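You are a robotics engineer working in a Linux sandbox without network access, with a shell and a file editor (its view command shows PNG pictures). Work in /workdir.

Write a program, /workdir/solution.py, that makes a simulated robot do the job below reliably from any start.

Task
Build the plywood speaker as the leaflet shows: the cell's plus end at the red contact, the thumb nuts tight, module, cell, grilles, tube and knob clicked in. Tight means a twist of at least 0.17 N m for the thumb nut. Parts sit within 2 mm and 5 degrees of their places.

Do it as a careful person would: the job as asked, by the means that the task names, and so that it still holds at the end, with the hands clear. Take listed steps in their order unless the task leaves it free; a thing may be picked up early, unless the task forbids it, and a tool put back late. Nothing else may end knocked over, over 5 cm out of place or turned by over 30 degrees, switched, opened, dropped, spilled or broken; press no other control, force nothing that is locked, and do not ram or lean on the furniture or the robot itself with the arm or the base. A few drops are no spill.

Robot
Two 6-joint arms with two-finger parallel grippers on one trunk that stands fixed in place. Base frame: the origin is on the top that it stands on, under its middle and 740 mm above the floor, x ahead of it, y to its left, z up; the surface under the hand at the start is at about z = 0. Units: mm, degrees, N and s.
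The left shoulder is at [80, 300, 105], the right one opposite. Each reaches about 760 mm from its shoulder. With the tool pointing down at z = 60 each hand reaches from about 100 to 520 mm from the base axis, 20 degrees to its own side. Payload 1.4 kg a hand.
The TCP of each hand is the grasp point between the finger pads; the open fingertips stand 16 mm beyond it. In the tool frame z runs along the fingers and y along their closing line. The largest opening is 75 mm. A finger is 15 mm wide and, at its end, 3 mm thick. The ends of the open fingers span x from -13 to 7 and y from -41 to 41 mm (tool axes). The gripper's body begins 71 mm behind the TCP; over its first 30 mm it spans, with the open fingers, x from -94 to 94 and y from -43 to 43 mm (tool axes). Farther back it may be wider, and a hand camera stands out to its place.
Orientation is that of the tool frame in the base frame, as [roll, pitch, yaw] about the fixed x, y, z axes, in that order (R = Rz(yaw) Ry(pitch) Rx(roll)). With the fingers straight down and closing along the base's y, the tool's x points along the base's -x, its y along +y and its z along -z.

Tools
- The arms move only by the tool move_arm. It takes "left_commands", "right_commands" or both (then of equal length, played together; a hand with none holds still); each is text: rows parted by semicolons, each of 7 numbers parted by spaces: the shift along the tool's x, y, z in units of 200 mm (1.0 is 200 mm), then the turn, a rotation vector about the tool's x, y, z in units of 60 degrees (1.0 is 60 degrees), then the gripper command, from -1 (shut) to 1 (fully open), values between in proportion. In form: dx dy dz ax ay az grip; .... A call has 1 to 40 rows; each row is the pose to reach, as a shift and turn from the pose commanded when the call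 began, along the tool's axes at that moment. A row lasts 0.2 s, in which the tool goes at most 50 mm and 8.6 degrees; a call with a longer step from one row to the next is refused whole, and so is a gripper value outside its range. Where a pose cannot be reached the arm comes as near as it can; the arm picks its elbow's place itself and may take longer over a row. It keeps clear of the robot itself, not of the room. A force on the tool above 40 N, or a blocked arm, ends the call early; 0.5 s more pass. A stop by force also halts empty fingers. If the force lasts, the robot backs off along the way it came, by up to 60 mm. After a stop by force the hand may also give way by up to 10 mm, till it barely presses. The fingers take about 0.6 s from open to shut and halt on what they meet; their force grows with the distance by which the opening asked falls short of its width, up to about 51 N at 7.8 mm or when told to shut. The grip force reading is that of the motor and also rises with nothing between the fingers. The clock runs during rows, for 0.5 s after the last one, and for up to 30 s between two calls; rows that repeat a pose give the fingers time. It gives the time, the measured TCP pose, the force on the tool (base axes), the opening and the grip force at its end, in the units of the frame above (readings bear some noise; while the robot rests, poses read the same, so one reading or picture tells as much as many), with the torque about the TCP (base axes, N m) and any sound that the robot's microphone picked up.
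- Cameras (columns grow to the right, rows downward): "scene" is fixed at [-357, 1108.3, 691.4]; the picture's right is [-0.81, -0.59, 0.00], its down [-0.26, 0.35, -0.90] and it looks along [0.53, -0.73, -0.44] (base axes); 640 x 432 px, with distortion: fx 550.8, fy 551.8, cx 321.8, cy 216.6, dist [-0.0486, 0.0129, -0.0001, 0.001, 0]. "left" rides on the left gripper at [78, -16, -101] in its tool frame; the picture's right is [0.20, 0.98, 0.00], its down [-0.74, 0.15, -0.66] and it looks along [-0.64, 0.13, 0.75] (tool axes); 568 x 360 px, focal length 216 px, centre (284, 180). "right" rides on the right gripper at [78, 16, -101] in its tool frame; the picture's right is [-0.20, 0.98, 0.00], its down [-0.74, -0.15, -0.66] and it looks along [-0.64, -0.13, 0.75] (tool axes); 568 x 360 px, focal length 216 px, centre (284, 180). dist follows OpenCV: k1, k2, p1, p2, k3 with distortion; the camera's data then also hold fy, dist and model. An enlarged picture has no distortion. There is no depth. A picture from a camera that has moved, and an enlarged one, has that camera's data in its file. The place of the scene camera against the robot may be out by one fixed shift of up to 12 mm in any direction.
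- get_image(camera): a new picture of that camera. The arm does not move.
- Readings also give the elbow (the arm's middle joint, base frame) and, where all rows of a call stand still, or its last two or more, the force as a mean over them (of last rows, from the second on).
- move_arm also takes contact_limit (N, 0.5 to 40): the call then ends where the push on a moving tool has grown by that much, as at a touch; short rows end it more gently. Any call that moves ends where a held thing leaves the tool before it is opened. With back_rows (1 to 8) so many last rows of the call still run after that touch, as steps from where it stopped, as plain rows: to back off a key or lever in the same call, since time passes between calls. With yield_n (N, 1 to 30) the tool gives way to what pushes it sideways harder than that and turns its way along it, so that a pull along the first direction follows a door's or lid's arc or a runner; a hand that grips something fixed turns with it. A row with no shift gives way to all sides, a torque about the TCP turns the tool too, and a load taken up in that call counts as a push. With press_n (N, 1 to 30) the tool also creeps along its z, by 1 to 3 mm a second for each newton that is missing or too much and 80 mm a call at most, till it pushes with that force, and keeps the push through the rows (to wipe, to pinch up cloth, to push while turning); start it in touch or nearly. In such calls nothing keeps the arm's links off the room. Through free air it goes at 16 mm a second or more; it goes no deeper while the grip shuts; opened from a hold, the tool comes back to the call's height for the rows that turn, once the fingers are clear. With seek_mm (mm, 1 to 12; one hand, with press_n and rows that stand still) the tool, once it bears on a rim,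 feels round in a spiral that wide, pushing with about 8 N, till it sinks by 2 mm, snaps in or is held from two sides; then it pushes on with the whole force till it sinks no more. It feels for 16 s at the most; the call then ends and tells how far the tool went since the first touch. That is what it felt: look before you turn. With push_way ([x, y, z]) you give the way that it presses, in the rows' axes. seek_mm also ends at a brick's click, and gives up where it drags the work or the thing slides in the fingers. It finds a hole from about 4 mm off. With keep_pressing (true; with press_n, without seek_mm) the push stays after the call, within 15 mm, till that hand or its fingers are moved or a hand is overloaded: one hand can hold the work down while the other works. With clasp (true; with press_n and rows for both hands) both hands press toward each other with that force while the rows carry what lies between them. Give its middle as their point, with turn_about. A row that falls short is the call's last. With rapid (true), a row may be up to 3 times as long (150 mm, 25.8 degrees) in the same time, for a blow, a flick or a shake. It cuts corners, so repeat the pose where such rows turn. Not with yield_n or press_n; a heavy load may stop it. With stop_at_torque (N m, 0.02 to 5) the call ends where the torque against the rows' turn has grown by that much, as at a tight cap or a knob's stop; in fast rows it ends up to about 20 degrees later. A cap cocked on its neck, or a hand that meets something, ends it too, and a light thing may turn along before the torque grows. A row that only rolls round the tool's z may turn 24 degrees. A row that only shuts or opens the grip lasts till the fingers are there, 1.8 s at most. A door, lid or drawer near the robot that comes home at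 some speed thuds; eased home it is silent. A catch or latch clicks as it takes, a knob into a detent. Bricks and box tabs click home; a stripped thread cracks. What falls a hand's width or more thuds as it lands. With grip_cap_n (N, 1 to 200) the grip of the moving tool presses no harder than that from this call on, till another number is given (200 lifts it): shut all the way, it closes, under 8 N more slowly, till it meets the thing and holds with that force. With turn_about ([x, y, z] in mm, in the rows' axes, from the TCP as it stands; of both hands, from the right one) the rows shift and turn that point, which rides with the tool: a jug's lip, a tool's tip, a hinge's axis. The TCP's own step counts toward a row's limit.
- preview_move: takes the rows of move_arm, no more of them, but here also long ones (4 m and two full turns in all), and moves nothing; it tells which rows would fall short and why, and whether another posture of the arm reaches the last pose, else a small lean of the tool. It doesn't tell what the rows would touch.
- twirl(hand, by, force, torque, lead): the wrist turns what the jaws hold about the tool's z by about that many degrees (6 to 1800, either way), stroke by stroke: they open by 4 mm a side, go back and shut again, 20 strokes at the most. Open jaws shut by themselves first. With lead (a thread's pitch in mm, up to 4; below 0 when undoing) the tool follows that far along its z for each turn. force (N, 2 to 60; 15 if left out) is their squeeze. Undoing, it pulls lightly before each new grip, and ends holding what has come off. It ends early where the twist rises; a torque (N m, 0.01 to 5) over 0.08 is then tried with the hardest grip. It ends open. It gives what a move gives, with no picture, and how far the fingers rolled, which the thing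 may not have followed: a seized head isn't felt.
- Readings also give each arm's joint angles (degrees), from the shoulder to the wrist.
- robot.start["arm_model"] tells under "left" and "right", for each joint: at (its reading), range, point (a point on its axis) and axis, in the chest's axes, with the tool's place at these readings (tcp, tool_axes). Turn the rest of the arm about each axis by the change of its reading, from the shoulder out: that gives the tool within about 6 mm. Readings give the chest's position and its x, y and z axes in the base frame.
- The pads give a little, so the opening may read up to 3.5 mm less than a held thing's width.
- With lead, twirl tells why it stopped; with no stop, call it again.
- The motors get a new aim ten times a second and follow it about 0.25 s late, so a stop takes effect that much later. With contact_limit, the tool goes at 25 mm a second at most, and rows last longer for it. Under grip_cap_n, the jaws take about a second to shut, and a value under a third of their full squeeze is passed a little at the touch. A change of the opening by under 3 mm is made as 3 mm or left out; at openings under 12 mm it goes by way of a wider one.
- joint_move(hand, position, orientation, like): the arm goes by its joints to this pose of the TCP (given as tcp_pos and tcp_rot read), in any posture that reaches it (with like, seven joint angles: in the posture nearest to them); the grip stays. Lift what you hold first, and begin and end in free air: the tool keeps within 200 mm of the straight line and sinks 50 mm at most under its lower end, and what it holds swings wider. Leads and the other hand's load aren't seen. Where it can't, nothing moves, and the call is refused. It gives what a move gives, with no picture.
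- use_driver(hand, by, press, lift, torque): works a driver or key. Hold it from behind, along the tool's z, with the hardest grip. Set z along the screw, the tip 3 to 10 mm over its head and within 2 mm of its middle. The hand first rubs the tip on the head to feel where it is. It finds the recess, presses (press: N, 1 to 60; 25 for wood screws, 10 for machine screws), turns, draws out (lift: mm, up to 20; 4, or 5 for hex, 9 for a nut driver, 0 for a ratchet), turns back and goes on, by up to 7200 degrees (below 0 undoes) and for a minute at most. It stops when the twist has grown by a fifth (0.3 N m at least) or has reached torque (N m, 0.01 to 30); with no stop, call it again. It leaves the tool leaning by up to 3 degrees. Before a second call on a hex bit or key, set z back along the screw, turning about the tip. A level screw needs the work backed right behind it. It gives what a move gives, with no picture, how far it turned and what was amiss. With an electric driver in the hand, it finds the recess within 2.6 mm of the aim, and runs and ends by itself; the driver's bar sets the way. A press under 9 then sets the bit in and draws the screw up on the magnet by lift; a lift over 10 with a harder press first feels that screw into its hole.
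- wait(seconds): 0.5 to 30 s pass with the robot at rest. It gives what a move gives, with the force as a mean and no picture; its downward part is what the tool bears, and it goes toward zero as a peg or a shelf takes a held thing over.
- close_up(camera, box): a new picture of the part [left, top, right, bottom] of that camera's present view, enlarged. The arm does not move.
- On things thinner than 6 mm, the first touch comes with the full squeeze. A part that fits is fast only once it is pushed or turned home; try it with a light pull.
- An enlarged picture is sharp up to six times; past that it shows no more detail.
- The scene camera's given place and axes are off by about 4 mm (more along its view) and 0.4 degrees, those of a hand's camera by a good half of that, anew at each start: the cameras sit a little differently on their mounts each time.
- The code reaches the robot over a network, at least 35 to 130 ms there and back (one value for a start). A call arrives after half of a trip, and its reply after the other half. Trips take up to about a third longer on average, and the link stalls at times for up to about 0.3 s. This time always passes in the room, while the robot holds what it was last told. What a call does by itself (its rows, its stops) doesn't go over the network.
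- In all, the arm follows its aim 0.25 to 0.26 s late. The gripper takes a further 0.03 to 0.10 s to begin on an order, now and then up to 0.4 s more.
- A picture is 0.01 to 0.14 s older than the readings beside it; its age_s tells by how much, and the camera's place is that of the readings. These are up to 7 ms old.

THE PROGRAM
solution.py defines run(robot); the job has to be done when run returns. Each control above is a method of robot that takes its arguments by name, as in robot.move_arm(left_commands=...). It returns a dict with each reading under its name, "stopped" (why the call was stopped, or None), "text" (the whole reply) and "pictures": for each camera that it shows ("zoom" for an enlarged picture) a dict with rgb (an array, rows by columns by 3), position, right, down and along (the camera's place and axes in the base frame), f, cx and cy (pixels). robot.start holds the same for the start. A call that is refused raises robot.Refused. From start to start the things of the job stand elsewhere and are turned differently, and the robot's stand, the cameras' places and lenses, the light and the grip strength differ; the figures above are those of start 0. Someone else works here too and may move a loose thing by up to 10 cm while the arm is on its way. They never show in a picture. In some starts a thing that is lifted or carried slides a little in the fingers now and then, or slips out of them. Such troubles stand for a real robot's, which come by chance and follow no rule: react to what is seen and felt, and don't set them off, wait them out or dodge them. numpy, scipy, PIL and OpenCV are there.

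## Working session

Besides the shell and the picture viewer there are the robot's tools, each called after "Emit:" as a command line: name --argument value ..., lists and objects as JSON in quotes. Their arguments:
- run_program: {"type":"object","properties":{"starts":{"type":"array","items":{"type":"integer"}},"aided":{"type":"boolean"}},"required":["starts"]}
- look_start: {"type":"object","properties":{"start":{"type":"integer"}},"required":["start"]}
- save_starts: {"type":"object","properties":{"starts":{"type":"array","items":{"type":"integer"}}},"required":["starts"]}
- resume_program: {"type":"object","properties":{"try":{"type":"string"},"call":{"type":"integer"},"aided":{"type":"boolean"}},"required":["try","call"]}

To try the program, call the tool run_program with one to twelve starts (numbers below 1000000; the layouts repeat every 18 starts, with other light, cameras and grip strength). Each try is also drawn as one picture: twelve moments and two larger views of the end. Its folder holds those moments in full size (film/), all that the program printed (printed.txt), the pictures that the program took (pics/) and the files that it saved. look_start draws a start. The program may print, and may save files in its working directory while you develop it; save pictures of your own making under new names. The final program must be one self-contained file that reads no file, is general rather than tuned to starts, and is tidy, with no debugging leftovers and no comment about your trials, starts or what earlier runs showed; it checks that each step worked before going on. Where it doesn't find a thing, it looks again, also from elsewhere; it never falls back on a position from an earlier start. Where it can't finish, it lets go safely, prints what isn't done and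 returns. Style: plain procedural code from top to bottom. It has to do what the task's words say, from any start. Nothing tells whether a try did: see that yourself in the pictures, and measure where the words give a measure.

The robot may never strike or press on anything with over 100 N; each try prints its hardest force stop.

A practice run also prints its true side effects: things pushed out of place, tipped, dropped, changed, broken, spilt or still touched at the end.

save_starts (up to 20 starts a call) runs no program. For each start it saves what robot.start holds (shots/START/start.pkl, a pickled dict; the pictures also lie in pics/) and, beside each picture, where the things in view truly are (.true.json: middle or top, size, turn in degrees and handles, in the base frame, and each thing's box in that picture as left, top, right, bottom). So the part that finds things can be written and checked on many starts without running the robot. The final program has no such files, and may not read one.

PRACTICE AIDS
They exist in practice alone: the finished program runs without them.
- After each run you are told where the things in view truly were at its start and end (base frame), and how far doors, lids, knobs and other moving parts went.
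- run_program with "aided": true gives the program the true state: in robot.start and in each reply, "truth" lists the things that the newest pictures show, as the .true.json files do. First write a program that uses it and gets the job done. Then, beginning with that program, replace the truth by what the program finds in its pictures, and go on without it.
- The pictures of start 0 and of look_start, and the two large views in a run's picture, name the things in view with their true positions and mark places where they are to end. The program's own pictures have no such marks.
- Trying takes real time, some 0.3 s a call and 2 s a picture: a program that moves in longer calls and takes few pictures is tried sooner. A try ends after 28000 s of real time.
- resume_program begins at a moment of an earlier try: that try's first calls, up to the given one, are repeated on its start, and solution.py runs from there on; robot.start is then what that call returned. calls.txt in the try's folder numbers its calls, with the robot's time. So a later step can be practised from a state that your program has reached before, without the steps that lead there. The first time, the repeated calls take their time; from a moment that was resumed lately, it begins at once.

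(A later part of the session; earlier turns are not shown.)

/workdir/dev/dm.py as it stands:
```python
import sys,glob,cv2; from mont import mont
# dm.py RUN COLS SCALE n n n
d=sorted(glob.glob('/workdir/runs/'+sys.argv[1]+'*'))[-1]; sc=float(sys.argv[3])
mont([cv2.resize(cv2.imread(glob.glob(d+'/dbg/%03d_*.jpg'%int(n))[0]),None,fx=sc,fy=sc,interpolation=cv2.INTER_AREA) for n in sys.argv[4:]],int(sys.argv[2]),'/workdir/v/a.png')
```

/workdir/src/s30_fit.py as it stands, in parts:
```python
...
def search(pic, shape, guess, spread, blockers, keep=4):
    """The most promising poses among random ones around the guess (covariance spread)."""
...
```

```bash
cd /workdir; sed -n '576,640p' runs/049_start115/log.txt | grep -E "board|travel" | cut -c1-110; sed -n '725,745p' runs/049_start115/log.txt | cut -c1-130
```

```text
[499] travel left (240.9 368.1 161.0) q (-19 -6 103 87 90 -9) miss (0.2 -0.1 -0.2 0.0 -0.3 0.4)
[500] travel right (294.6 -215.2 60.4) q (24 19 101 73 92 -10) miss (-0.2 -0.1 -0.1 -0.1 -0.1 -0.0)
[501] fit#305 board z1.0 e0.92 c0.98 n98 s1.3 d (0.8 -0.6 -0.3) (-0.0 -0.2 -0.1)
[504] fit#309 board z1.0 e0.91 c0.95 n87 s0.7 d (0.1 -0.5 -0.1) (0.0 -0.1 -0.0)
[518] travel right (282.5 124.8 111.8) q (54 42 53 78 74 101) miss (-0.0 0.6 0.1 -0.5 0.2 -0.3)
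[519]  fit#314 board z1.0 e0.90 c1.00 n260 s0.5 d (0.3 -0.1 0.3) (0.0 0.0 0.1)
[526]  fit#318 board z1.0 e0.92 c1.00 n241 s0.9 d (0.5 -0.1 -0.2) (0.1 0.1 -0.1)
[540]  fit#322 board z1.0 e0.91 c1.00 n267 s0.5 d (0.2 0.1 0.1) (0.1 0.1 0.0)
[544]   fit#326 board z1.0 e0.92 c1.00 n250 s0.7 d (0.2 0.3 0.2) (0.1 0.1 0.0)
[549] fit#330 board z1.0 e0.90 c1.00 n280 s0.8 d (0.1 0.2 -0.2) (0.2 0.1 0.0)
[551] travel right (236.3 -113.9 120.2) q (43 3 102 71 90 26) miss (-0.1 -0.8 -0.2 -0.5 -0.2 -0.1)
[552] fit#335 board z1.0 e0.77 c0.93 n305 s1.5 d (-0.4 -0.2 -0.5) (-0.0 -0.4 0.0)
[557] travel left (281.6 128.5 137.3) q (35 13 88 82 89 4) miss (-0.4 -0.5 -0.2 -0.1 -0.1 -0.5)
[558] fit#337 board z1.0 e0.69 c1.00 n346 s4.6 d (0.1 -0.2 3.4) (-0.5 -0.2 0.1)
[637]  fit#384 nut z3.6 e0.70 c0.66 n93 s0.9 d (0.2 -0.1 -0.5) (-0.1 -0.3 -0.0)
[638]  settle True tol 0.7 (-0.4 0.1 -0.7) (-0.1 0.3 -1.2)
[639]  open_to 0 gap 20.5 force 54
[639] regrip nut (-122.9 40.2 20.0) q6 102 wall 2536 hold (-0 -0 2) t 878
[641] push (18.0) (234.9 -116.6 92.4) F (0.8 0.5 14.4) clicks 2
[652] tighten 0.37 0.08/0.14 0.16/0.16 0.22/0.22 0.20/0.25 0.25/0.26 0.27/0.31 0.30/0.30 0.28/0.34 0.36/0.41 0.39/0.41 cab (238.2 
[654] open_to 34 gap 34.2 force 0
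[657] FINAL nut (0.09 0.23 0.03)(0.3 -0.1 0.0)
[657] SAVED 07 call 657 t 900.4
[657] ===== nut t=900 wall 2626
[657] PLAN nut (242 -302 26) right cost 0.1 lean 0 stop None t=900
[658] travel left (239.8 369.4 161.0) q (-19 -6 103 87 91 -9) miss (0.1 -0.2 -0.1 0.1 0.1 0.1)
[659] travel right (243.2 -302.7 63.0) q (1 -10 127 59 90 -3) miss (-0.2 -0.9 -0.1 -0.2 0.0 -0.2)
[660] fit#385 board z1.0 e0.93 c0.94 n108 s3.4 d (0.6 -1.6 2.8) (0.6 -0.4 -0.1)
[661] fit#386 nut z3.6 e0.07 c0.00 n7 s4.2 d (18.2 9.0 2.1) (0.3 -0.9 -0.0)
[661] fit#387 nut z3.6 e0.08 c0.00 n6 s3.4 d (5.7 6.4 0.2) (0.0 -0.0 -0.0)
[661] PRINT trouble: the nut is not where it was
[664]  travel right (211.3 -302.6 142.0) q (1 -31 122 71 90 -3) miss (-0.1 -0.5 -0.1 0.0 -0.3 -0.1)
[665]  fit#388 speaker z1.0 e0.88 c1.00 n109 s1.3 d (-1.7 -0.3 -0.0) (0.0 0.3 -0.2)
[665]  fit#389 board z1.0 e0.73 c0.87 n222 s4.0 d (-0.9 -1.3 2.9) (0.8 -0.1 -0.1)
[669]  fit#390 speaker z1.0 e0.88 c1.00 n108 s1.0 d (-0.4 0.2 -0.4) (-0.1 0.1 0.2)
```

```bash
cd /workdir; python3 dev/dm.py 049_start115 3 0.75 305 309 335 337 385 389
```

```text
(no output)
```

View /workdir/v/a.png

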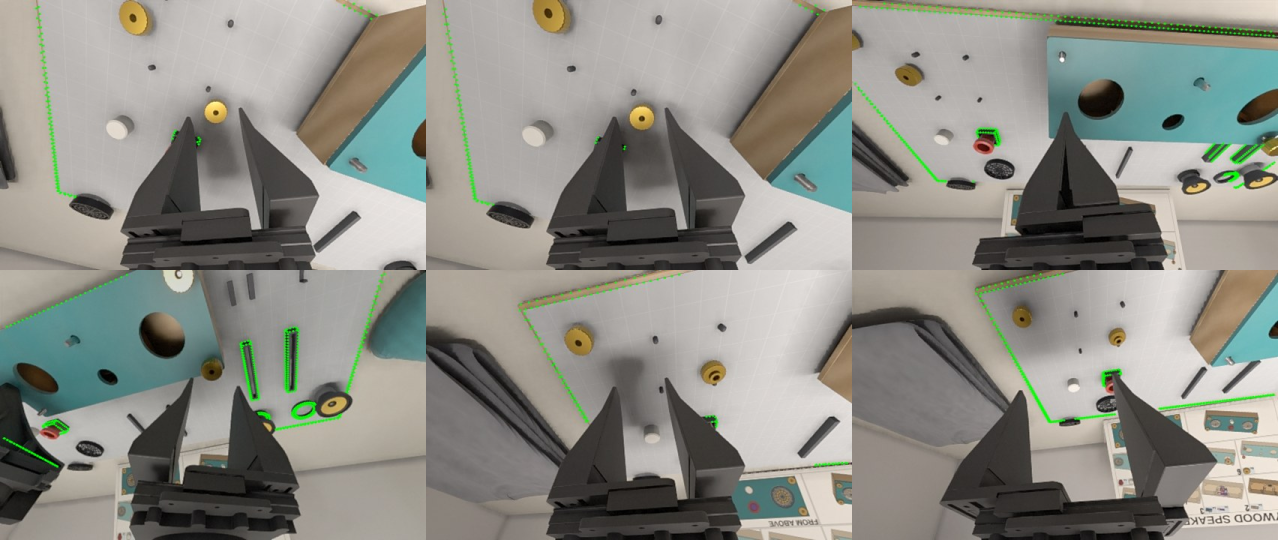

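```bash
cd /workdir; for f in runs/04[1-9]_*/log.txt runs/050*/log.txt; do grep -B3 -A2 -H "held_fast" $f | grep -E "held_fast|watch|lower_in|=====" | cut -c6-150; done | head -120
```

```text
041_start37/log.txt-[286]  watch (0.55 0.05 6.78)(-0.2 -0.5 0.5)
041_start37/log.txt-[286] lower_in False
041_start37/log.txt:[287] held_fast False (160.4 13.1 82.7)
041_start37/log.txt-[628]  watch (0.41 -0.02 8.59)(0.2 0.7 -0.1)
041_start37/log.txt-[628] lower_in False
041_start37/log.txt:[629] held_fast False (145.2 -113.1 111.9)
041_start37/log.txt-[649]  watch (-0.03 0.26 8.90)(0.1 0.2 0.2)
041_start37/log.txt-[649] lower_in False
041_start37/log.txt:[650] held_fast False (145.9 -112.3 112.4)
041_start37/log.txt-[668]  watch (0.84 -0.14 9.15)(-0.0 0.3 -0.0)
041_start37/log.txt-[668] lower_in False
041_start37/log.txt:[669] held_fast False (145.1 -113.8 112.0)
041_start37/log.txt-[685]  watch (-0.35 0.17 9.22)(0.0 0.7 -0.1)
041_start37/log.txt-[685] lower_in False
041_start37/log.txt:[686] held_fast False (145.5 -111.5 112.9)
041_start37/log.txt-[702]  watch (0.47 0.25 9.25)(0.0 0.4 -0.2)
041_start37/log.txt-[702] lower_in False
041_start37/log.txt:[703] held_fast False (144.9 -113.4 111.5)
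041_start37/log.txt-[725]  watch (0.32 -0.85 9.31)(-0.5 0.3 -0.0)
041_start37/log.txt-[725] lower_in False
041_start37/log.txt:[726] held_fast False (142.9 -114.1 111.1)
041_start37/log.txt-[729] watch (1.10 -0.68 14.80)(-0.3 -0.1 -0.0)
041_start37/log.txt:[730] held_fast False (143.7 -113.6 117.5)
041_start37/log.txt-[759]  watch (-0.17 -0.92 8.38)(0.0 0.7 -0.2)
041_start37/log.txt-[759] lower_in False
041_start37/log.txt:[760] held_fast False (143.9 -112.0 112.1)
041_start37/log.txt-[780]  watch (-0.26 -0.64 8.43)(0.1 0.4 -0.1)
041_start37/log.txt-[780] lower_in False
041_start37/log.txt:[781] held_fast False (143.9 -112.7 111.4)
041_start37/log.txt-[802]  watch (0.69 -0.26 8.49)(-0.2 0.7 -0.1)
041_start37/log.txt-[802] lower_in False
041_start37/log.txt:[803] held_fast False (145.0 -112.9 111.4)
041_start37/log.txt-[833]  watch (-0.25 -0.19 8.30)(-0.1 0.6 -0.2)
041_start37/log.txt-[833] lower_in False
041_start37/log.txt:[834] held_fast False (144.7 -112.6 110.4)
041_start37/log.txt-[853]  watch (0.35 0.49 8.36)(0.1 0.1 -0.3)
041_start37/log.txt-[853] lower_in False
041_start37/log.txt:[854] held_fast False (145.3 -113.5 110.5)
041_start37/log.txt-[870]  watch (-0.06 -1.64 8.47)(-0.2 0.6 0.0)
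041_start37/log.txt-[870] lower_in False
041_start37/log.txt:[871] held_fast False (143.5 -111.6 111.0)
041_start37/log.txt-[874] watch (-0.22 -1.30 14.20)(-0.2 0.2 -0.0)
041_start37/log.txt:[875] held_fast False (143.1 -112.0 116.7)
041_start37/log.txt-[894]  watch (0.17 -0.38 8.75)(0.2 0.4 -0.2)
041_start37/log.txt-[894] lower_in False
041_start37/log.txt:[895] held_fast False (143.7 -113.1 112.2)
041_start37/log.txt-[913]  watch (0.11 0.05 8.93)(0.1 0.2 -0.2)
041_start37/log.txt-[913] lower_in False
041_start37/log.txt:[914] held_fast False (144.4 -112.4 111.0)
041_start37/log.txt-[946]  watch (0.94 0.19 8.78)(0.4 0.2 0.2)
041_start37/log.txt-[946] lower_in False
041_start37/log.txt:[947] held_fast False (144.1 -113.7 110.4)
041_start37/log.txt-[967]  watch (-0.68 0.23 8.86)(0.1 0.5 -0.2)
041_start37/log.txt-[967] lower_in False
041_start37/log.txt:[968] held_fast False (144.8 -111.8 113.0)
041_start37/log.txt-[994]  watch (0.13 0.51 9.00)(-0.1 0.3 -0.6)
041_start37/log.txt-[994] lower_in False
041_start37/log.txt:[995] held_fast False (144.6 -112.9 112.4)
041_start37/log.txt-[1046]  watch (0.35 -0.75 8.93)(0.0 0.7 -0.0)
041_start37/log.txt-[1046] lower_in False
041_start37/log.txt:[1047] held_fast False (143.3 -112.9 111.4)
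041_start37/log.txt-[1050] watch (-0.12 -0.16 14.45)(-0.1 0.2 -0.1)
041_start37/log.txt:[1051] held_fast False (144.2 -112.7 116.9)
041_start37/log.txt-[1074]  watch (-0.15 -1.07 9.25)(0.4 0.5 -0.0)
041_start37/log.txt-[1074] lower_in False
041_start37/log.txt:[1075] held_fast False (144.6 -111.3 112.4)
041_start37/log.txt-[1094]  watch (-0.02 -0.12 9.22)(0.1 0.1 0.2)
041_start37/log.txt-[1094] lower_in False
041_start37/log.txt:[1095] held_fast False (145.7 -112.0 111.3)
041_start37/log.txt-[1118]  watch (0.79 0.12 9.22)(0.4 0.3 -0.2)
041_start37/log.txt-[1118] lower_in False
041_start37/log.txt:[1119] held_fast False (146.0 -112.0 113.0)
041_start37/log.txt-[1138]  watch (-0.70 -0.91 9.25)(0.4 0.8 0.1)
041_start37/log.txt-[1138] lower_in False
041_start37/log.txt:[1139] held_fast False (145.0 -111.8 111.7)
041_start37/log.txt-[1157]  watch (0.54 0.71 9.24)(0.6 0.6 -0.2)
041_start37/log.txt-[1157] lower_in False
041_start37/log.txt:[1158] held_fast False (146.7 -113.0 112.1)
041_start37/log.txt-[1178]  watch (-0.44 -1.65 9.22)(-0.1 0.2 -0.1)
041_start37/log.txt-[1178] lower_in False
041_start37/log.txt:[1179] held_fast False (144.6 -111.0 112.2)
041_start37/log.txt-[1182] watch (0.84 -0.44 13.93)(-0.2 -0.0 0.2)
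041_start37/log.txt:[1183] held_fast False (145.4 -113.3 116.4)
041_start37/log.txt-[1202]  watch (0.61 0.19 9.26)(-0.1 0.1 -0.1)
041_start37/log.txt-[1202] lower_in False
041_start37/log.txt:[1203] held_fast False (145.2 -112.5 112.4)
041_start37/log.txt-[1218]  watch (0.25 0.07 9.22)(0.0 0.1 0.0)
041_start37/log.txt-[1218] lower_in False
041_start37/log.txt:[1219] held_fast False (142.7 -114.1 110.3)
041_start37/log.txt-[1240]  watch (0.77 0.17 9.18)(0.3 0.3 -0.1)
041_start37/log.txt-[1240] lower_in False
041_start37/log.txt:[1241] held_fast False (144.3 -113.1 111.9)
041_start37/log.txt-[1257]  watch (-0.01 0.16 9.25)(0.2 0.4 -0.1)
041_start37/log.txt-[1257] lower_in False
041_start37/log.txt:[1258] held_fast False (144.4 -112.7 112.4)
041_start37/log.txt-[1274]  watch (-0.18 0.14 9.15)(0.2 0.6 -0.2)
041_start37/log.txt-[1274] lower_in False
041_start37/log.txt:[1275] held_fast False (143.9 -113.5 110.8)
041_start37/log.txt-[1291]  watch (0.73 -0.36 9.19)(0.1 0.9 -0.6)
041_start37/log.txt-[1291] lower_in False
041_start37/log.txt:[1292] held_fast False (143.5 -113.7 111.9)
041_start37/log.txt-[1295] watch (-0.22 0.43 15.21)(0.1 0.4 -0.4)
041_start37/log.txt:[1296] held_fast False (144.6 -112.7 119.2)
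041_start37/log.txt-[1315]  watch (0.18 -0.50 9.43)(0.2 0.5 -0.1)
041_start37/log.txt-[1315] lower_in False
041_start37/log.txt:[1316] held_fast False (146.3 -113.0 111.7)
041_start37/log.txt-[1341]  watch (0.31 -0.01 9.53)(0.6 0.5 0.3)
041_start37/log.txt-[1341] lower_in False
041_start37/log.txt:[1342] held_fast False (146.3 -112.6 112.0)
041_start37/log.txt-[1360]  watch (0.48 -0.17 9.68)(0.8 0.4 -0.1)
041_start37/log.txt-[1360] lower_in False
041_start37/log.txt:[1361] held_fast False (146.7 -111.2 114.2)
041_start37/log.txt-[1380]  watch (-0.57 -0.67 9.53)(0.3 0.4 0.3)
041_start37/log.txt-[1380] lower_in False
041_start37/log.txt:[1381] held_fast False (145.7 -111.8 112.0)
041_start37/log.txt-[1398]  watch (0.31 -0.23 9.62)(0.7 0.7 0.2)
041_start37/log.txt-[1398] lower_in False
041_start37/log.txt:[1399] held_fast False (146.4 -112.5 112.9)
041_start37/log.txt-[1423]  watch (-0.04 -0.44 9.54)(0.3 0.4 -0.1)
041_start37/log.txt-[1423] lower_in False
```

```bash
cd /workdir; cat src/s60_see.py; sed -n 1,151p src/s45_colours.py
```

```text
# ---------------------------------------------------------------- seeing

def new_thing(kind, frame="base", T=np.eye(4)):
    return SimpleNamespace(kind=kind, frame=frame, pose=T, merit=0.0, done=False, shunned=[], misses=0, seat=None, home=None)


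def frame_pose(w, frame):
    if frame in SIDE:
        return true_tool(w.arms[frame])
    return np.eye(4) if frame == "base" else pose_of(w, w.marks[frame])


def pose_of(w, thing):
    """A thing's pose in the base frame; it is kept in the frame of the board, cabinet or hand that has it."""
    return frame_pose(w, thing.frame) @ thing.pose


def set_pose(w, thing, T, frame):
    thing.frame, thing.pose = frame, inv(frame_pose(w, frame)) @ T


def take_picture(w, hand, box=None):
    """A picture, or a close-up, with where its camera truly was and what the fingers hid."""
    arm = w.arms[hand]
    if box is None:
        pic = call(w, "get_image", camera=hand)["pictures"][hand]
    else:
        pic = call(w, "close_up", camera=hand, box=[float(v) for v in box])["pictures"]["zoom"]
    return dict(pic, hand=hand, balance=arm.balance, camera=true_camera(arm),
                fingers=(fingers_shape(arm.gap), inv(camera_mount(arm)), 0.8))


def zoom_on(w, hand, points, margin=8.0, most=3.6):
    """A close-up of these points of the base frame, or None if they are not in view."""
    seen = apply(inv(true_camera(w.arms[hand])), points)
    uv = seen[:, :2] / np.maximum(seen[:, 2:], 1) * 216 + [284, 180]
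    pad = margin * 216 / max(np.median(seen[:, 2]), 40)
    low, high = np.clip(uv.min(0) - pad, 0, [568, 360]), np.clip(uv.max(0) + pad, 0, [568, 360])
    if (high - low).min() < 2 * pad:
        return None
    size = np.array([568, 360]) * max(((high - low) / [568, 360]).max(), 1 / most)
    corner = np.clip((low + high - size) / 2, 0, [568, 360] - size)
    return take_picture(w, hand, np.r_[corner, corner + size])


def bounds(shape):
    corners = np.vstack(shape["corners"])
    middle = (corners.min(0) + corners.max(0)) / 2
    return middle, norm(corners - middle, axis=1).max()


def blockers(w, pic, shape, T, thing=None):
    """The fingers and the other things that may hide a shape at pose T in the camera's frame."""
    to_camera, found = inv(pic["camera"]), [pic["fingers"]]
    middle, radius = bounds(shape)
    target = apply(T, middle)
    for other in w.things:
        U = to_camera @ pose_of(w, other)
        centre, size = bounds(SHAPES[other.kind])
        centre = apply(U, centre)
        cone = sum(math.degrees(math.asin(min(1, r / norm(c)))) for r, c in ((radius, target), (size, centre)))
        if other is not thing and angle_between(centre, target) < cone:
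            found.append((SHAPES[other.kind], U, -0.6 if other.kind in ("board", "speaker") else 0.3))
    return found


def colour_share(pic, shape, T, hiders):
    """How well the picture has the shape's colours where they should show."""
    eye, matches = inv(T)[:3, 3], []
    for colour, points, normals in shape["patches"]:
        uv = np.round(project(pic, apply(T, points))).astype(int)
        keep = (uv >= 0).all(1) & (uv < pic["rgb"].shape[1::-1]).all(1)
        keep &= ((eye - points) * normals).sum(1) > 0.25 * norm(eye - points, axis=1)
        keep &= ~hidden(shape["solids"], eye, points + 2.5 * normals, -0.5)
        for other, U, margin in hiders:
            keep &= ~hidden(other["solids"], inv(U)[:3, 3], apply(inv(U) @ T, points), margin)
        matches += list(colour_map(pic, colour)[uv[keep, 1], uv[keep, 0]])
    return float(np.mean(matches)) if matches else 0.5


def fit_thing(w, pic, thing, T, spread):
    """Fit a thing near pose T of the base frame; the result also holds the pose found there.

    A small part looks a little larger or smaller with the light, so its size says little of its distance."""
    camera, shape, small = pic["camera"], SHAPES[thing.kind], thing.kind in SMALL_KINDS
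    guess = inv(camera) @ T
    hiders = blockers(w, pic, shape, guess, thing)
    ray = np.r_[inv(guess)[:3, 3], 0, 0, 0] * 0.013 * small
    if thing.kind in ROUND:
        spread = spread * np.outer(*[[1, 1, 1, 1, 1, 0.01]] * 2)
    spread = spread + np.outer(ray, ray)
    found = fit(pic, shape, guess, spread, hiders, 5 if small else 1)
    off = to_vector(inv(guess) @ found["T"])
    found["pose"] = camera @ pose(found["T"][:3, :3], found["T"][:3, 3] * (1 + 0.013 * ray @ inv(spread) @ off))
    found["strain"] = math.sqrt(off @ inv(spread) @ off)
    found["colour"] = colour_share(pic, shape, found["T"], hiders)
    return found


def spread_for(T, sigmas):
    """A covariance in the frame of pose T from sigmas along and about the base axes."""
    R = np.kron(np.eye(2), T[:3, :3])
    return R.T @ np.diag(np.square(sigmas)) @ R


def calibrate_fingers(w, hand):
    """See where the open fingers stand in the hand's camera."""
    arm = w.arms[hand]
    pic = take_picture(w, hand, (160, 90, 408, 247))
    guess, H = expected(w, arm, "fingers")
    found = fit(pic, fingers_shape(arm.gap), guess, H @ w.cov @ H.T + 4 * FIT_FLOOR)
    if found["share"] > 0.35:
        learn(w, arm, "fingers", found)


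def track(w, pic, name):
    """Fit a landmark where it is expected and learn from that. Returns the fit, or None if it is not seen there."""
    arm, thing = w.arms[pic["hand"]], w.marks[name]
    guess, H = expected(w, arm, name)
    shape, pic["camera"] = SHAPES[thing.kind], true_camera(arm)
    if len(visible_edges(pic, shape, guess, blockers(w, pic, shape, guess, thing))[0]) < 40:
        return None
    doubt = H @ w.cov @ H.T
    found = fit_thing(w, pic, thing, thing.pose, 2 * doubt + np.diag(np.square([0.7, 0.7, 0.7, 0.3, 0.3, 0.3])))
    off = to_vector(inv(guess) @ found["T"])
    surprise = off @ inv(doubt + fit_noise(found)) @ off
    if found["share"] <= (0.3 if name == "board" else 0.42) or found["count"] <= 25 or surprise >= 60:
        return None
    learn(w, arm, name, found)
    pic["camera"] = true_camera(arm)
    return found


def ground_height(w, xy, tilt=0):
    """The height of the mat or the table at these places, for a thing at this tilt; NaN where it cannot rest so."""
    if "board" not in w.marks:
        return np.zeros(len(xy))
    board = w.marks["board"].pose
    beyond = (np.abs((xy - board[:2, 3]) @ board[:2, :2]) - [160, 360]).max(1)
    if tilt == LEANING:
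        return np.where(np.abs(beyond - 5) < 25, 0.0, np.nan)
    return np.where(beyond < 0, board[2, 3], 0.0)


def covered(w, pic, kinds):
    """A mask of what the gripper and the known things of these kinds cover in the picture."""
    mask = np.zeros(pic["rgb"].shape[:2], np.uint8)
    placed = [pic["fingers"][:2]]
    placed += [(SHAPES[t.kind], inv(pic["camera"]) @ pose_of(w, t)) for t in w.things if t.kind in kinds]
    for shape, T in placed:
        for corners in shape["corners"]:
            seen = apply(T, corners)
            if seen[:, 2].max() > 20:
                outline = np.clip(project(pic, seen), -20000, 20000).astype(np.int32)
                cv2.fillConvexPoly(mask, cv2.convexHull(outline), 1)
    return cv2.dilate(mask, np.ones((5, 5), np.uint8))


def blot(pic, mask, points, radius):
    """Mark in the mask what lies within so many mm of these points of the base frame."""
    for point in apply(inv(pic["camera"]), points):
        cv2.circle(mask, project(pic, point).clip(-999, 1999).astype(int), int(radius * pic["f"] / max(point[2], 60)), 1, -1)


def look_up(pic, image, seen):
    """The image's values at points of the camera's frame; -1 outside the picture."""
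    uv = project(pic, seen).astype(np.float32)
    flat = np.round(uv).astype(np.int32)
    inside = (flat >= 0).all(-1) & (flat < image.shape[::-1]).all(-1)
    return np.where(inside, image[flat[..., 1] * inside, flat[..., 0] * inside], -1)


def colour_votes(pic, shape, maps, R, places):
    """For the shape turned by R at each place: its patches' summed match, and how many show and should."""
    origins = apply(inv(pic["camera"]), places).astype(np.float32)
    R = (pic["camera"][:3, :3].T @ R).astype(np.float32)
    votes = np.zeros((3, len(places)))
    for colour, points, normals in shape["patches"]:
        values = look_up(pic, maps[colour], origins[:, None] + points.astype(np.float32) @ R.T)
        facing = origins @ (normals @ R.T).T < -0.25 * norm(origins, axis=1, keepdims=True)
        votes += [(facing * values.clip(0, 1)).sum(1), (facing & (values >= 0)).sum(1), facing.sum(1)]
    return votes


def masked_maps(pic, shape, unseen):
    return {colour: np.where(unseen, -1, colour_map(pic, colour)) for colour, _, _ in shape["patches"]}


def ground_grid(w, area, step):
    places = np.mgrid[area[0]:area[1]:step, area[2]:area[3]:step].reshape(2, -1).T
    return np.c_[places, ground_height(w, places)]


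def scan_large(w, pics, kind):
    """The pose at which these pictures together best show the board's, cabinet's or panel's colours."""
    shape, height = SHAPES[kind], KINDS[kind.replace("speaker", "cabinet")][2][0][1]
    places = ground_grid(w, (200, 440, -200, 240) if kind == "board" else (100, 520, -240, 280), 10)
    places[:, 2] = 11 * (kind != "board") + height
    maps = [masked_maps(pic, shape, covered(w, pic, []) | ((colour_map(pic, "plain") < 0.5) & (kind == "board"))) for pic in pics]
    best = (-1.0, None)
    for yaws in (np.arange(-3, 4, 3) if kind == "board" else np.arange(0, 180, 12), np.arange(-9, 10, 3)):
        if best[1] is not None:
            places, yaws = best[1][:3, 3] + np.mgrid[-16:17:4, -16:17:4, :1].reshape(3, -1).T, yaws + heading(best[1][:, 0])
        for yaw in yaws:
            match, shown, full = sum(colour_votes(pic, shape, m, rz(yaw), places) for pic, m in zip(pics, maps))
            scores = (match - 0.62 * shown) / np.sqrt(shown + 0.05 * full + 1)
            if scores.max() > best[0]:
                best = (scores.max(), pose(rz(yaw), places[scores.argmax()]))
    return best[1]


def scan_small(w, pic, kind, rests):
    """Poses on the mat or table at which the picture has this kind's colours, the best first."""
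    shape, main = SHAPES[kind], SHAPES[kind]["patches"][0][0]
    middle, radius = bounds(shape)
    unseen = covered(w, pic, [k for k in SHAPES if k != "board"])
    if main == "wood":
        blot(pic, unseen, apply(w.marks["board"].pose, frame_points(158, 358, -4, 4)), 8)
    if main == "dark":
        bars = [(x, y + side, z) for x in range(-48, 49, 4) for y in (200, 260) for side in (-4, 4) for z in (2, 9)]
        blot(pic, unseen, apply(w.marks["board"].pose, bars), 4)
    maps = masked_maps(pic, shape, unseen)
    from_main = cv2.distanceTransform((cv2.blur(maps[main], (5, 5)) < 0.5).astype(np.uint8), cv2.DIST_L2, 3)
    grid = ground_grid(w, (60, 620, -560, 600), 3 if radius < 25 else 4)
    grid = grid[apply(inv(w.marks["board"].pose), grid)[:, 0] < 225]
    ways = np.array([rz(a)[:, 0] for a in range(0, 360, 30)])
    results = []
    for tilt, height in rests:
        places = np.c_[grid[:, :2], ground_height(w, grid[:, :2], tilt) + height]
        places = places[np.isfinite(places[:, 2])]
        centres = apply(inv(pic["camera"]), places + [0, 0, (tipped(kind, 0, tilt) @ middle)[2]])
        gaps = look_up(pic, from_main, centres) * centres[:, 2] / pic["f"]
        places = places[(gaps >= 0) & (gaps < 12) & (centres[:, 2] > 0)]
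        turn = 360 if tilt % 180 else KINDS[kind][1]
        for yaw in np.arange(0, max(turn, 1), 15 if turn < 360 or tilt != LEANING else 45) if len(places) else ():
            R = tipped(kind, yaw, tilt)
            match, shown, full = colour_votes(pic, shape, maps, R, places)
            scores = match / np.maximum(shown, 0.8 * np.maximum(full, 1))
            top = np.flatnonzero(scores > 0.6)
            outline = apply(inv(pic["camera"]), places[top, None] + np.vstack(shape["corners"])[::2] @ R.T)
            outmost = np.argmax(outline / outline[..., 2:] @ ways.T, axis=1)
            halo = np.take_along_axis(outline, outmost[..., None], axis=1) + 4 * ways
            scores = scores[top] - 0.6 * look_up(pic, maps[main], halo).clip(0, 1).mean(1)
            results += [(scores[k], pose(R, places[top[k]])) for k in np.argsort(-scores)[:40] if scores[k] > 0.55]
    best = []
    for score, T in sorted(results, key=lambda result: -result[0]):
        rivals = [U for _, U in best if norm(U[:2, 3] - T[:2, 3]) < radius]
        if len(best) < 8 and len(rivals) < 2 and all(norm(to_vector(inv(U) @ T)[3:]) > 17 for U in rivals):
            best.append((score, T))
    return [T for _, T in best]
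# ---------------------------------------------------------------- the parts' colours and ways of lying

def paint(kind, colour, points, normals=(0, 0, 1)):
    points = np.array(points, float)
    SHAPES[kind]["patches"].append((colour, points, np.broadcast_to(normals, points.shape)))


def paint_ring(kind, colour, z, radius, count, slope=90):
    """A ring of colour whose faces look up by slope."""
    ways = np.array([rz(a)[:, 0] for a in np.arange(count) * 360 / count])
    normals = ways * math.cos(math.radians(slope)) + [0, 0, math.sin(math.radians(slope))]
    paint(kind, colour, ways * radius + [0, 0, z], normals)


def frame_points(half_x, half_y, z, step):
    along_x = [(x, side * half_y, z) for x in np.linspace(-half_x, half_x, int(2 * half_x / step) + 1) for side in (-1, 1)]
    return along_x + [(side * half_x, y, z) for y in np.linspace(-half_y, half_y, int(2 * half_y / step) + 1) for side in (-1, 1)]


def paint_parts():
    paint("board", "mat", frame_points(146, 346, 0, 30))
    paint("board", "not mat", frame_points(174, 374, -11, 30))
    paint("cabinet", "wood", frame_points(131, 48, 0, 16) + [(x, y, -20) for x in (-100, -70, 70, 100) for y in (-20, 20)])
    for z, facing in ((0, -1), (-60, 1)):
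        beside = np.array(frame_points(147, 64, z, 24))
        paint("cabinet", "not wood", beside, np.trunc(beside / [147, 64, 99]) * facing + [0, 0, 0.25])
    paint("speaker", "teal", frame_points(112, 46, 5, 16))
    paint("panel", "teal", frame_points(130, 47, 0, 18) + [(x, y, 0) for x in (-50, -25, 25, 50) for y in (-25, 0, 25)])
    paint("panel", "not teal", frame_points(145, 62, 0, 28) + [(x, y, 0) for x in (-90, -78, 78, 90) for y in (-6, 6)])
    for side in (-1, 1):
        paint("partition", "wood", [(2 * side, y, z) for y in (-41, -20, 0, 20, 41) for z in (-5, -19, -33)], (side, 0, 0))
    paint("partition", "wood", [(0, y, 0) for y in (-42, -20, 0, 20, 42)])
    paint("module", "green", [(4.6 * a, 4.6 * b, 12) for a, b in CORNERS] * 3)
    paint("module", "blue", [(-21, -4, 0), (-13, -13, 0), (-12, -2, 0), (0, -13, 0), (12, -13, 0), (12, -6, 0),
                             (22, -14, 0), (-22, -14, 0), (22, 13, 0), (0, 14, 0), (-6, 13, 0), (6, 13, 0)])
    paint("module", "dark", [(-16.2 + 3 * a, 9.3 + 3 * b, 8) for a, b in CORNERS])
    for z in (-29, -19, -9, 1, 10):
        paint_ring("cell", "purple", z, 8, 8, 0)
    for z in (18, 23, 28):
        paint_ring("cell", "not purple", z, 8, 8, 0)
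    paint_ring("nut", "gold", 0, 7.5, 10)
    paint_ring("nut", "gold", -5, 10, 10, 0)
    paint_ring("nut", "gold", -10, 8.5, 10, -90)
    paint_ring("driver", "dark", 0, 23.5, 12)
    paint_ring("driver", "gold", -2, 12.5, 12)
    paint_ring("driver", "dark", -3, 25.5, 12, 0)
    paint_ring("driver", "dark", -12, 19, 12, -20)
    paint_ring("driver", "dark", -6, 23.5, 12, -90)
    paint_ring("driver", "dark", -18, 17, 12, -20)
    paint_ring("driver", "not dark", -34, 8, 5, -90)
    paint_ring("grille", "dark", 0, 27.5, 16)
    paint_ring("grille", "not dark", -10, 38, 16)
    paint_ring("grille", "dark", 0, 2, 3)
    paint_ring("grille", "dark", -5, 29, 16, 0)
    paint_ring("grille", "dark", -10, 28, 16, -90)
    paint_ring("tube", "red", 0, 12.5, 12)
    paint_ring("tube", "red", -3.5, 14.5, 10, 0)
    paint_ring("tube", "red", -16, 11, 10, 0)
    paint_ring("knob", "steel", 0, 6.5, 8)
    paint_ring("knob", "steel", 0, 2, 3)


paint_parts()

# For each kind: how many there are, the turn about its z after which it looks the same (0: any), and the
# ways in which it rests, as a tilt about its y axis and the height of its origin over the ground. A thing
# that leans on the board's edge has the table as its ground.
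LEANING = 19
KINDS = {
    "board": (1, 360, [(0, 11)]),
    "panel": (1, 360, [(0, 15)]),
    "cabinet": (1, 360, [(0, 60)]),
    "module": (1, 360, [(0, 10)]),
    "cell": (1, 0, [(90, 10)]),
    "tube": (1, 0, [(0, 30)]),
    "nut": (4, 0, [(0, 15)]),
    "partition": (2, 180, [(0, 45.7)]),
    "driver": (2, 0, [(0, 34), (69, 26)]),
    "grille": (2, 0, [(0, 10), (LEANING, 18.5)]),
    "knob": (1, 0, [(0, 16.5)]),
}
FALLEN = {"module": [(0, 2), (16, 4.7)], "tube": [(81, 16), (180, 0)], "nut": [(49, 14.4), (90, 10.8), (180, 0)],
          "panel": [(0, 5)], "partition": [(90, 2), (76, 13)], "driver": [(180, 0)], "grille": [(180, 0)],
          "knob": [(90, 11), (180, 0)]}
ROUND = [kind for kind in KINDS if KINDS[kind][1] == 0]
# For things whose outline is alike either way up: the turn that shows them so, and as height and radius in the
# upright pose a ring that is light and a ring that lies in the dark bore when they are in truth upside down.
BORES = {"nut": (pose(rx(180), (0, 0, -9.3)), (0, 1.5), (5.7, 1.5)), "knob": (pose(rx(180), (0, 0, -16.5)), (0, 7), (0, 1.5))}


def rests_of(kind):
    return KINDS[kind][2] + FALLEN.get(kind, [])


def mat_rests(kind):
    """The ways in which a thing can be set down on the mat, without its holder."""
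    return FALLEN[kind] if kind in ("module", "panel") else [rest for rest in rests_of(kind) if rest[0] != LEANING]


def tipped(kind, yaw, tilt):
    """The turn of a thing that rests at this tilt; the module tips over its long edge."""
    return rz(yaw) @ ry(tilt) @ rz(90 * (kind == "module"))


def white_balance(pic):
    """Channel gains that put neutral half way between the bluish mat and the beige table."""
    logs = np.log(cv2.GaussianBlur(pic["rgb"].astype(np.float32), (0, 0), 2)[:200].reshape(-1, 3) + 4)
    tints = logs - logs.mean(1, keepdims=True)
    plain = (np.abs(tints).max(1) < 0.2) & (logs.mean(1) > np.percentile(logs.mean(1), 45))
    tints = tints[plain][np.argsort(tints[plain, 2] - tints[plain, 0])]
    share = len(tints) // 5
    return np.exp(-(np.median(tints[:share], axis=0) + np.median(tints[-share:], axis=0)) / 2)


def colour_map(pic, colour):
    """How well each pixel matches the colour, from 0 to 1."""
    if colour.startswith("not "):
        return 1 - colour_map(pic, colour[4:])
    if "colours" not in pic:
        raw = cv2.GaussianBlur(pic["rgb"].astype(np.float32), (0, 0), 1.2)
        rgb = raw * pic["balance"].astype(np.float32) + 3
        hue, strength, value = cv2.split(cv2.cvtColor(rgb, cv2.COLOR_RGB2HSV))
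        light = rgb.mean(2)
        level = np.percentile(light, 80)
        plain = (strength < 0.3) & (light > 0.5 * level)
        coolness = np.log(rgb[..., 2] / rgb[..., 0])

        def around(values, angle):
            size = (int(angle * pic["f"]),) * 2
            return cv2.blur(values * plain, size) / (cv2.blur(plain.astype(np.float32), size) + 1e-3)

        def ramp(x, start, end):
            return np.clip((x - start) / (end - start), 0, 1)

        def hues(low, high, least):
            return ramp(np.abs(wrap(hue - (low + high) / 2)), (high - low) / 2 + 8, (high - low) / 2) * ramp(strength, least - 0.1, least)

        bright = ramp(light / (around(light, 0.214) + 1.0), 1.08, 1.2)
        warm = ramp(around(coolness, 0.4) - coolness, 0.045, 0.08) * ramp(light / level, 0.35, 0.5)
        glare = np.maximum(bright, ramp(raw.max(2), 235, 250))
        maps = {
            "teal": hues(162, 195, 0.35), "wood": hues(20, 42, 0.33), "red": hues(-12, 10, 0.5),
            "purple": hues(255, 295, 0.3), "green": hues(100, 165, 0.25),
            "gold": np.maximum(hues(35, 62, 0.58), glare * np.maximum(hues(44, 66, 0.22), 0.7 * ramp(raw.max(2), 235, 250))),
            "blue": np.maximum(0.5 * (hues(205, 245, 0.35) + hues(205, 245, 0.16)), 0.8 * glare),
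            "dark": ramp(value / level, 0.6, 0.45) * ramp(strength, 0.5, 0.4),
            "steel": np.maximum(bright, warm) * ramp(strength, 0.3, 0.2), "plain": plain,
            "mat": ramp(coolness, -0.03, 0.03) * ramp(strength, 0.35, 0.25),
        }
        pic["colours"] = {name: (match * np.float32(255)).astype(np.uint8) for name, match in maps.items()}
    return pic["colours"][colour] / np.float32(255)
```

```bash
cd /workdir; grep -c "held_fast True" runs/0*/log.txt | grep -v ":0"; python3 - <<'E'
import glob,re
T=[];F=[]
for fn in sorted(glob.glob('/workdir/runs/04[2-9]_*/log.txt')+glob.glob('/workdir/runs/050*/log.txt')):
    kind=None;last=None
    for l in open(fn):
        m=re.search(r'===== (\w+)',l)
        if m: kind=m.group(1)
        m=re.search(r'watch \((\S+) (\S+) (\S+?)\)',l)
        if m: last=float(m.group(3))
        if kind=='nut' and 'lower_in' in l:
            (T if 'True' in l else F).append((last,fn[14:26],l.split(']')[0][1:]))
import numpy as np
print('True',len(T),np.percentile([t[0] for t in T],[0,5,25,50,75,95,100]).round(1)); print(sorted(t[0] for t in T)[-12:])
print('False',F)
E
grep -n "def merit_of" -A8 src/*.py; grep -n "def support" -A5 src/*.py; grep -n "def loosen" -A16 src/s35_filter.py;  grep -n "^def fit(" -A42 src/s30_fit.py
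```

```text
runs/047_start78/log.txt:1
True 77 [-0.7  4.1  4.9  5.2  5.6  6.1  7.3]
[5.84, 5.88, 5.88, 5.91, 6.0, 6.05, 6.05, 6.06, 6.42, 6.43, 6.7, 7.26]
False [(10.92, '042_start71/', '635'), (7.78, '047_start78/', '379'), (7.84, '047_start78/', '399'), (7.41, '047_start78/', '422'), (11.57, '049_start104', '399')]
src/s65_survey.py:49:def merit_of(found):
src/s65_survey.py-50-    return found["share"] * found["colour"] * min(1.0, 4.5 / max(found["strain"], 1)) ** 2
src/s65_survey.py-51-
src/s65_survey.py-52-
src/s65_survey.py-53-def middle_of(w, thing):
src/s65_survey.py-54-    return apply(pose_of(w, thing), bounds(SHAPES[thing.kind])[0])
src/s65_survey.py-55-
src/s65_survey.py-56-
src/s65_survey.py-57-def overlaps(w, thing):
src/s65_survey.py:24:def support(found):
src/s65_survey.py-25-    """How many more edges speak for a fit than against it."""
src/s65_survey.py-26-    return found["count"] * (1 - 0.45 / max(found["share"], 0.01))
src/s65_survey.py-27-
src/s65_survey.py-28-
src/s65_survey.py-29-def turned_round(w, pics, name):
51:def loosen(w, name, sigmas, forget=False):
52-    """A landmark may have moved by so much; with forget, nothing else is known of it."""
53-    if forget:
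54-        w.cov[SLOTS[name]] = 0
55-        w.cov[:, SLOTS[name]] = 0
56-    w.cov[SLOTS[name], SLOTS[name]] += np.diag(np.square(sigmas))
57-
58-
59-def expected(w, arm, name):
60-    """The pose in the camera's frame of a landmark or of the fingers, and its derivatives by the unknowns."""
61-    def seen(errors):
62-        if name == "fingers":
63-            return inv(camera_mount(arm, errors))
64-        return inv(true_camera(arm, errors)) @ w.marks[name].pose
65-
66-    guess, H = seen(arm.errors), np.zeros((6, 100))
67-    back = inv(guess)
229:def fit(pic, shape, guess, spread, blockers=(), firmness=1):
230-    """Find the shape near the guess (camera frame); spread holds sigmas or a covariance in its own frame."""
231-    spread = np.diag(np.square(spread)).astype(float) if np.ndim(spread) == 1 else spread
232-    weight = inv(spread)
233-    results = [refine(pic, shape, T, guess, firmness * weight, blockers)
234-               for T in [guess] + search(pic, shape, guess, spread, blockers)]
235-
236-    def merit(result):
237-        off = to_vector(inv(guess) @ result["T"])
238-        return result["share"] * result["count"] ** 0.3 * (1 - 0.004 * off @ weight @ off)
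239-
240-    return max(results, key=merit)
```

```bash
cd /workdir; awk -F'[][]' '$2>=366 && $2<=430' runs/047_start78/log.txt | grep -v -E "fit#.*(board)" | grep -E "speaker z[23]|held_fast|watch|lower_in|sink|dip|shake|held " | cut -c1-130; echo; awk -F'[][]' '$2>=388 && $2<=415' runs/049_start104/log.txt | grep -E "speaker z[23]|held_fast|watch|lower_in|sink|dip|shake|held " | cut -c1-130
```

```text
[370]  fit#241 speaker z3.5 e0.89 c0.23 n66 s0.3 d (-0.2 0.1 0.0) (-0.0 -0.0 0.0)
[370]  held (1.9 0.4 7.9) z (0.545 0.000 -0.839) gap 20.7
[370] watch (0.31 -0.15 12.83)(0.1 0.7 0.4)
[371]  dip 5.0 (194.9 75.7 103.5) (-1.8 -0.6 -0.9)
[372]  sink (1.5) (193.8 76.5 103.6) F (4.1 0.8 4.9) clicks 2
[373]  shake (0.7 3.0) (194.3 76.2 103.1) F (-0.2 -1.0 2.0) clicks 2
[374]  sink (1.5) (193.9 76.4 102.9) F (2.0 0.5 6.4) clicks 2
[375]  shake (1.2 3.0) (194.2 76.5 103.1) F (0.9 0.7 3.8) clicks 2
[376]  sink (1.5) (193.7 76.4 103.2) F (3.2 1.2 6.7) clicks 2
[379]   fit#245 speaker z3.5 e0.86 c0.03 n61 s1.6 d (-1.1 0.4 0.4) (-0.1 -0.1 -0.1)
[379]   held (1.9 0.5 8.0) z (0.557 0.006 -0.831) gap 20.7
[379]  watch (-0.36 0.21 7.78)(-0.3 -0.3 -0.5)
[379] lower_in False
[380] held_fast False (195.5 76.0 108.8)
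[383]  fit#249 speaker z3.5 e0.90 c0.16 n66 s1.4 d (-0.5 0.1 0.2) (0.2 0.0 -0.4)
[383]  held (1.9 0.5 8.0) z (0.559 0.007 -0.829) gap 20.7
[383] watch (-0.04 0.92 11.06)(0.3 -0.4 0.1)
[389]  fit#253 speaker z3.5 e0.94 c0.18 n68 s2.7 d (0.1 -0.1 0.9) (-0.8 0.0 -0.2)
[389]  held (1.8 0.5 7.9) z (0.559 0.006 -0.829) gap 20.7
[389] watch (-0.11 -0.19 12.13)(0.2 0.5 0.9)
[390]  dip 5.0 (194.2 76.1 107.0) (-2.0 -4.2 1.0)
[391]  sink (1.5) (195.1 75.9 103.3) F (3.0 1.2 4.6) clicks 2
[392]  sink (1.5) (194.2 76.4 102.9) F (1.7 -0.4 5.4) clicks 2
[393]  shake (0.7 3.0) (194.4 76.0 102.8) F (0.0 -0.9 2.6) clicks 2
[394]  sink (1.5) (194.1 76.2 102.4) F (0.1 -1.3 4.0) clicks 2
[395]  shake (1.2 3.0) (194.5 76.2 102.8) F (0.9 -0.2 3.4) clicks 2
[396]  sink (1.5) (194.2 76.2 102.8) F (3.6 0.6 5.8) clicks 2
[399]   fit#257 speaker z3.5 e0.95 c0.00 n69 s2.7 d (-0.9 0.1 1.2) (-0.6 0.1 -0.2)
[399]   held (1.8 0.5 7.9) z (0.557 0.006 -0.830) gap 20.7
[399]  watch (-0.32 0.26 7.84)(-0.7 0.8 -0.3)
[399] lower_in False
[400] held_fast False (195.2 75.0 108.4)
[403]  fit#261 speaker z3.5 e0.86 c0.29 n62 s1.5 d (-0.4 0.1 -0.5) (0.3 0.1 -0.3)
[403]  held (1.8 0.5 7.9) z (0.561 0.008 -0.828) gap 20.7
[403] watch (0.25 -0.50 12.26)(-0.3 -0.4 -0.0)
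[407]  fit#265 speaker z3.5 e0.94 c0.20 n68 s1.8 d (0.2 0.1 0.2) (-0.5 0.0 -0.2)
[407]  held (1.8 0.5 7.9) z (0.559 0.006 -0.829) gap 20.7
[407] watch (-0.01 -0.45 12.61)(-0.2 0.4 0.7)
[409]  fit#269 speaker z3.5 e0.95 c0.22 n68 s1.6 d (0.1 0.0 0.1) (-0.5 0.0 -0.2)
[409]  held (1.8 0.5 7.9) z (0.552 0.005 -0.834) gap 20.7
[409] watch (0.04 -0.54 12.60)(-0.5 0.8 0.7)
[412]  fit#273 speaker z3.5 e0.94 c0.13 n69 s2.0 d (0.0 0.1 0.7) (-0.5 0.1 -0.2)
[412]  held (1.8 0.5 7.9) z (0.561 0.008 -0.827) gap 20.7
[412] watch (0.03 -0.06 12.38)(-0.2 0.1 0.5)
[413]  dip 5.0 (194.5 75.0 106.7) (-1.6 -1.9 1.2)
[414]  sink (1.5) (194.6 75.4 103.1) F (3.5 0.6 5.4) clicks 2
[415]  sink (1.5) (194.5 75.6 102.8) F (2.4 0.3 5.8) clicks 2
[416]  shake (0.7 3.0) (194.7 74.9 102.4) F (-1.2 -0.5 1.4) clicks 2
[417]  sink (1.5) (194.3 75.3 102.7) F (2.7 -0.6 5.1) clicks 2
[418]  shake (1.2 3.0) (194.9 75.1 102.4) F (-0.2 -0.2 3.0) clicks 2
[419]  sink (1.5) (194.2 75.6 102.9) F (3.9 0.3 5.6) clicks 2
[422]   fit#277 speaker z3.5 e0.87 c0.00 n63 s1.5 d (-0.9 -0.1 -0.3) (0.2 -0.0 -0.2)
[422]   held (1.8 0.5 7.9) z (0.561 0.008 -0.828) gap 20.7
[422]  watch (-0.05 0.29 7.41)(-0.5 -0.1 -0.2)
[422] lower_in False
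[424] held_fast True (196.1 75.8 103.2)
[429] fit#281 speaker z3.6 e0.87 c0.82 n50 s1.0 d (-0.6 0.3 0.8) (0.0 0.0 -0.2)

[390]  fit#223 speaker z3.5 e0.90 c1.00 n75 s1.1 d (-0.1 -0.0 0.4) (-0.1 -0.3 -0.1)
[390]  held (-1.0 0.2 5.4) z (-0.259 0.001 -0.966) gap 20.4
[390] watch (-0.33 -0.21 13.01)(-0.2 0.2 -0.0)
[391]  dip 5.0 (206.9 125.9 107.2) (-0.8 -2.4 0.1)
[392]  sink (1.5) (206.6 125.7 107.3) F (1.5 4.0 4.4) clicks 2
[393]  shake (0.7 3.0) (206.8 125.5 106.9) F (0.5 2.7 3.9) clicks 2
[394]  sink (1.5) (206.9 125.5 106.6) F (1.5 3.2 8.2) clicks 2
[395]  shake (1.2 3.0) (206.6 125.3 106.8) F (0.1 -2.0 0.9) clicks 2
[396]  sink (1.5) (206.8 125.5 106.4) F (0.1 1.7 6.0) clicks 2
[399]   fit#227 speaker z3.5 e0.90 c1.00 n73 s1.3 d (-0.3 0.2 0.2) (-0.1 -0.3 -0.1)
[399]   held (-1.0 0.2 5.4) z (-0.261 0.001 -0.965) gap 20.4
[399]  watch (0.08 -0.48 11.57)(-0.0 0.4 -0.0)
[399] lower_in False
[400] held_fast False (206.5 124.7 115.5)
[403]  fit#231 speaker z3.5 e0.90 c1.00 n76 s2.4 d (-0.9 -0.3 0.8) (-0.1 -0.3 -0.4)
[403]  held (-2.4 -0.1 7.4) z (-0.261 0.001 -0.965) gap 20.4
[403] watch (2.93 -0.83 11.92)(-0.3 -0.5 -0.0)
[411]  fit#235 speaker z3.5 e0.87 c1.00 n73 s1.2 d (-0.2 0.1 0.4) (-0.1 -0.3 -0.1)
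[411]  held (-2.4 -0.1 7.4) z (-0.260 0.001 -0.966) gap 20.4
[411] watch (-0.32 0.08 12.68)(-0.1 0.2 -0.1)
[412]  dip 5.0 (206.4 124.1 109.1) (-0.7 -2.6 -0.7)
[413]  sink (1.5) (206.0 123.1 102.1) F (2.4 3.9 3.0) clicks 2
```

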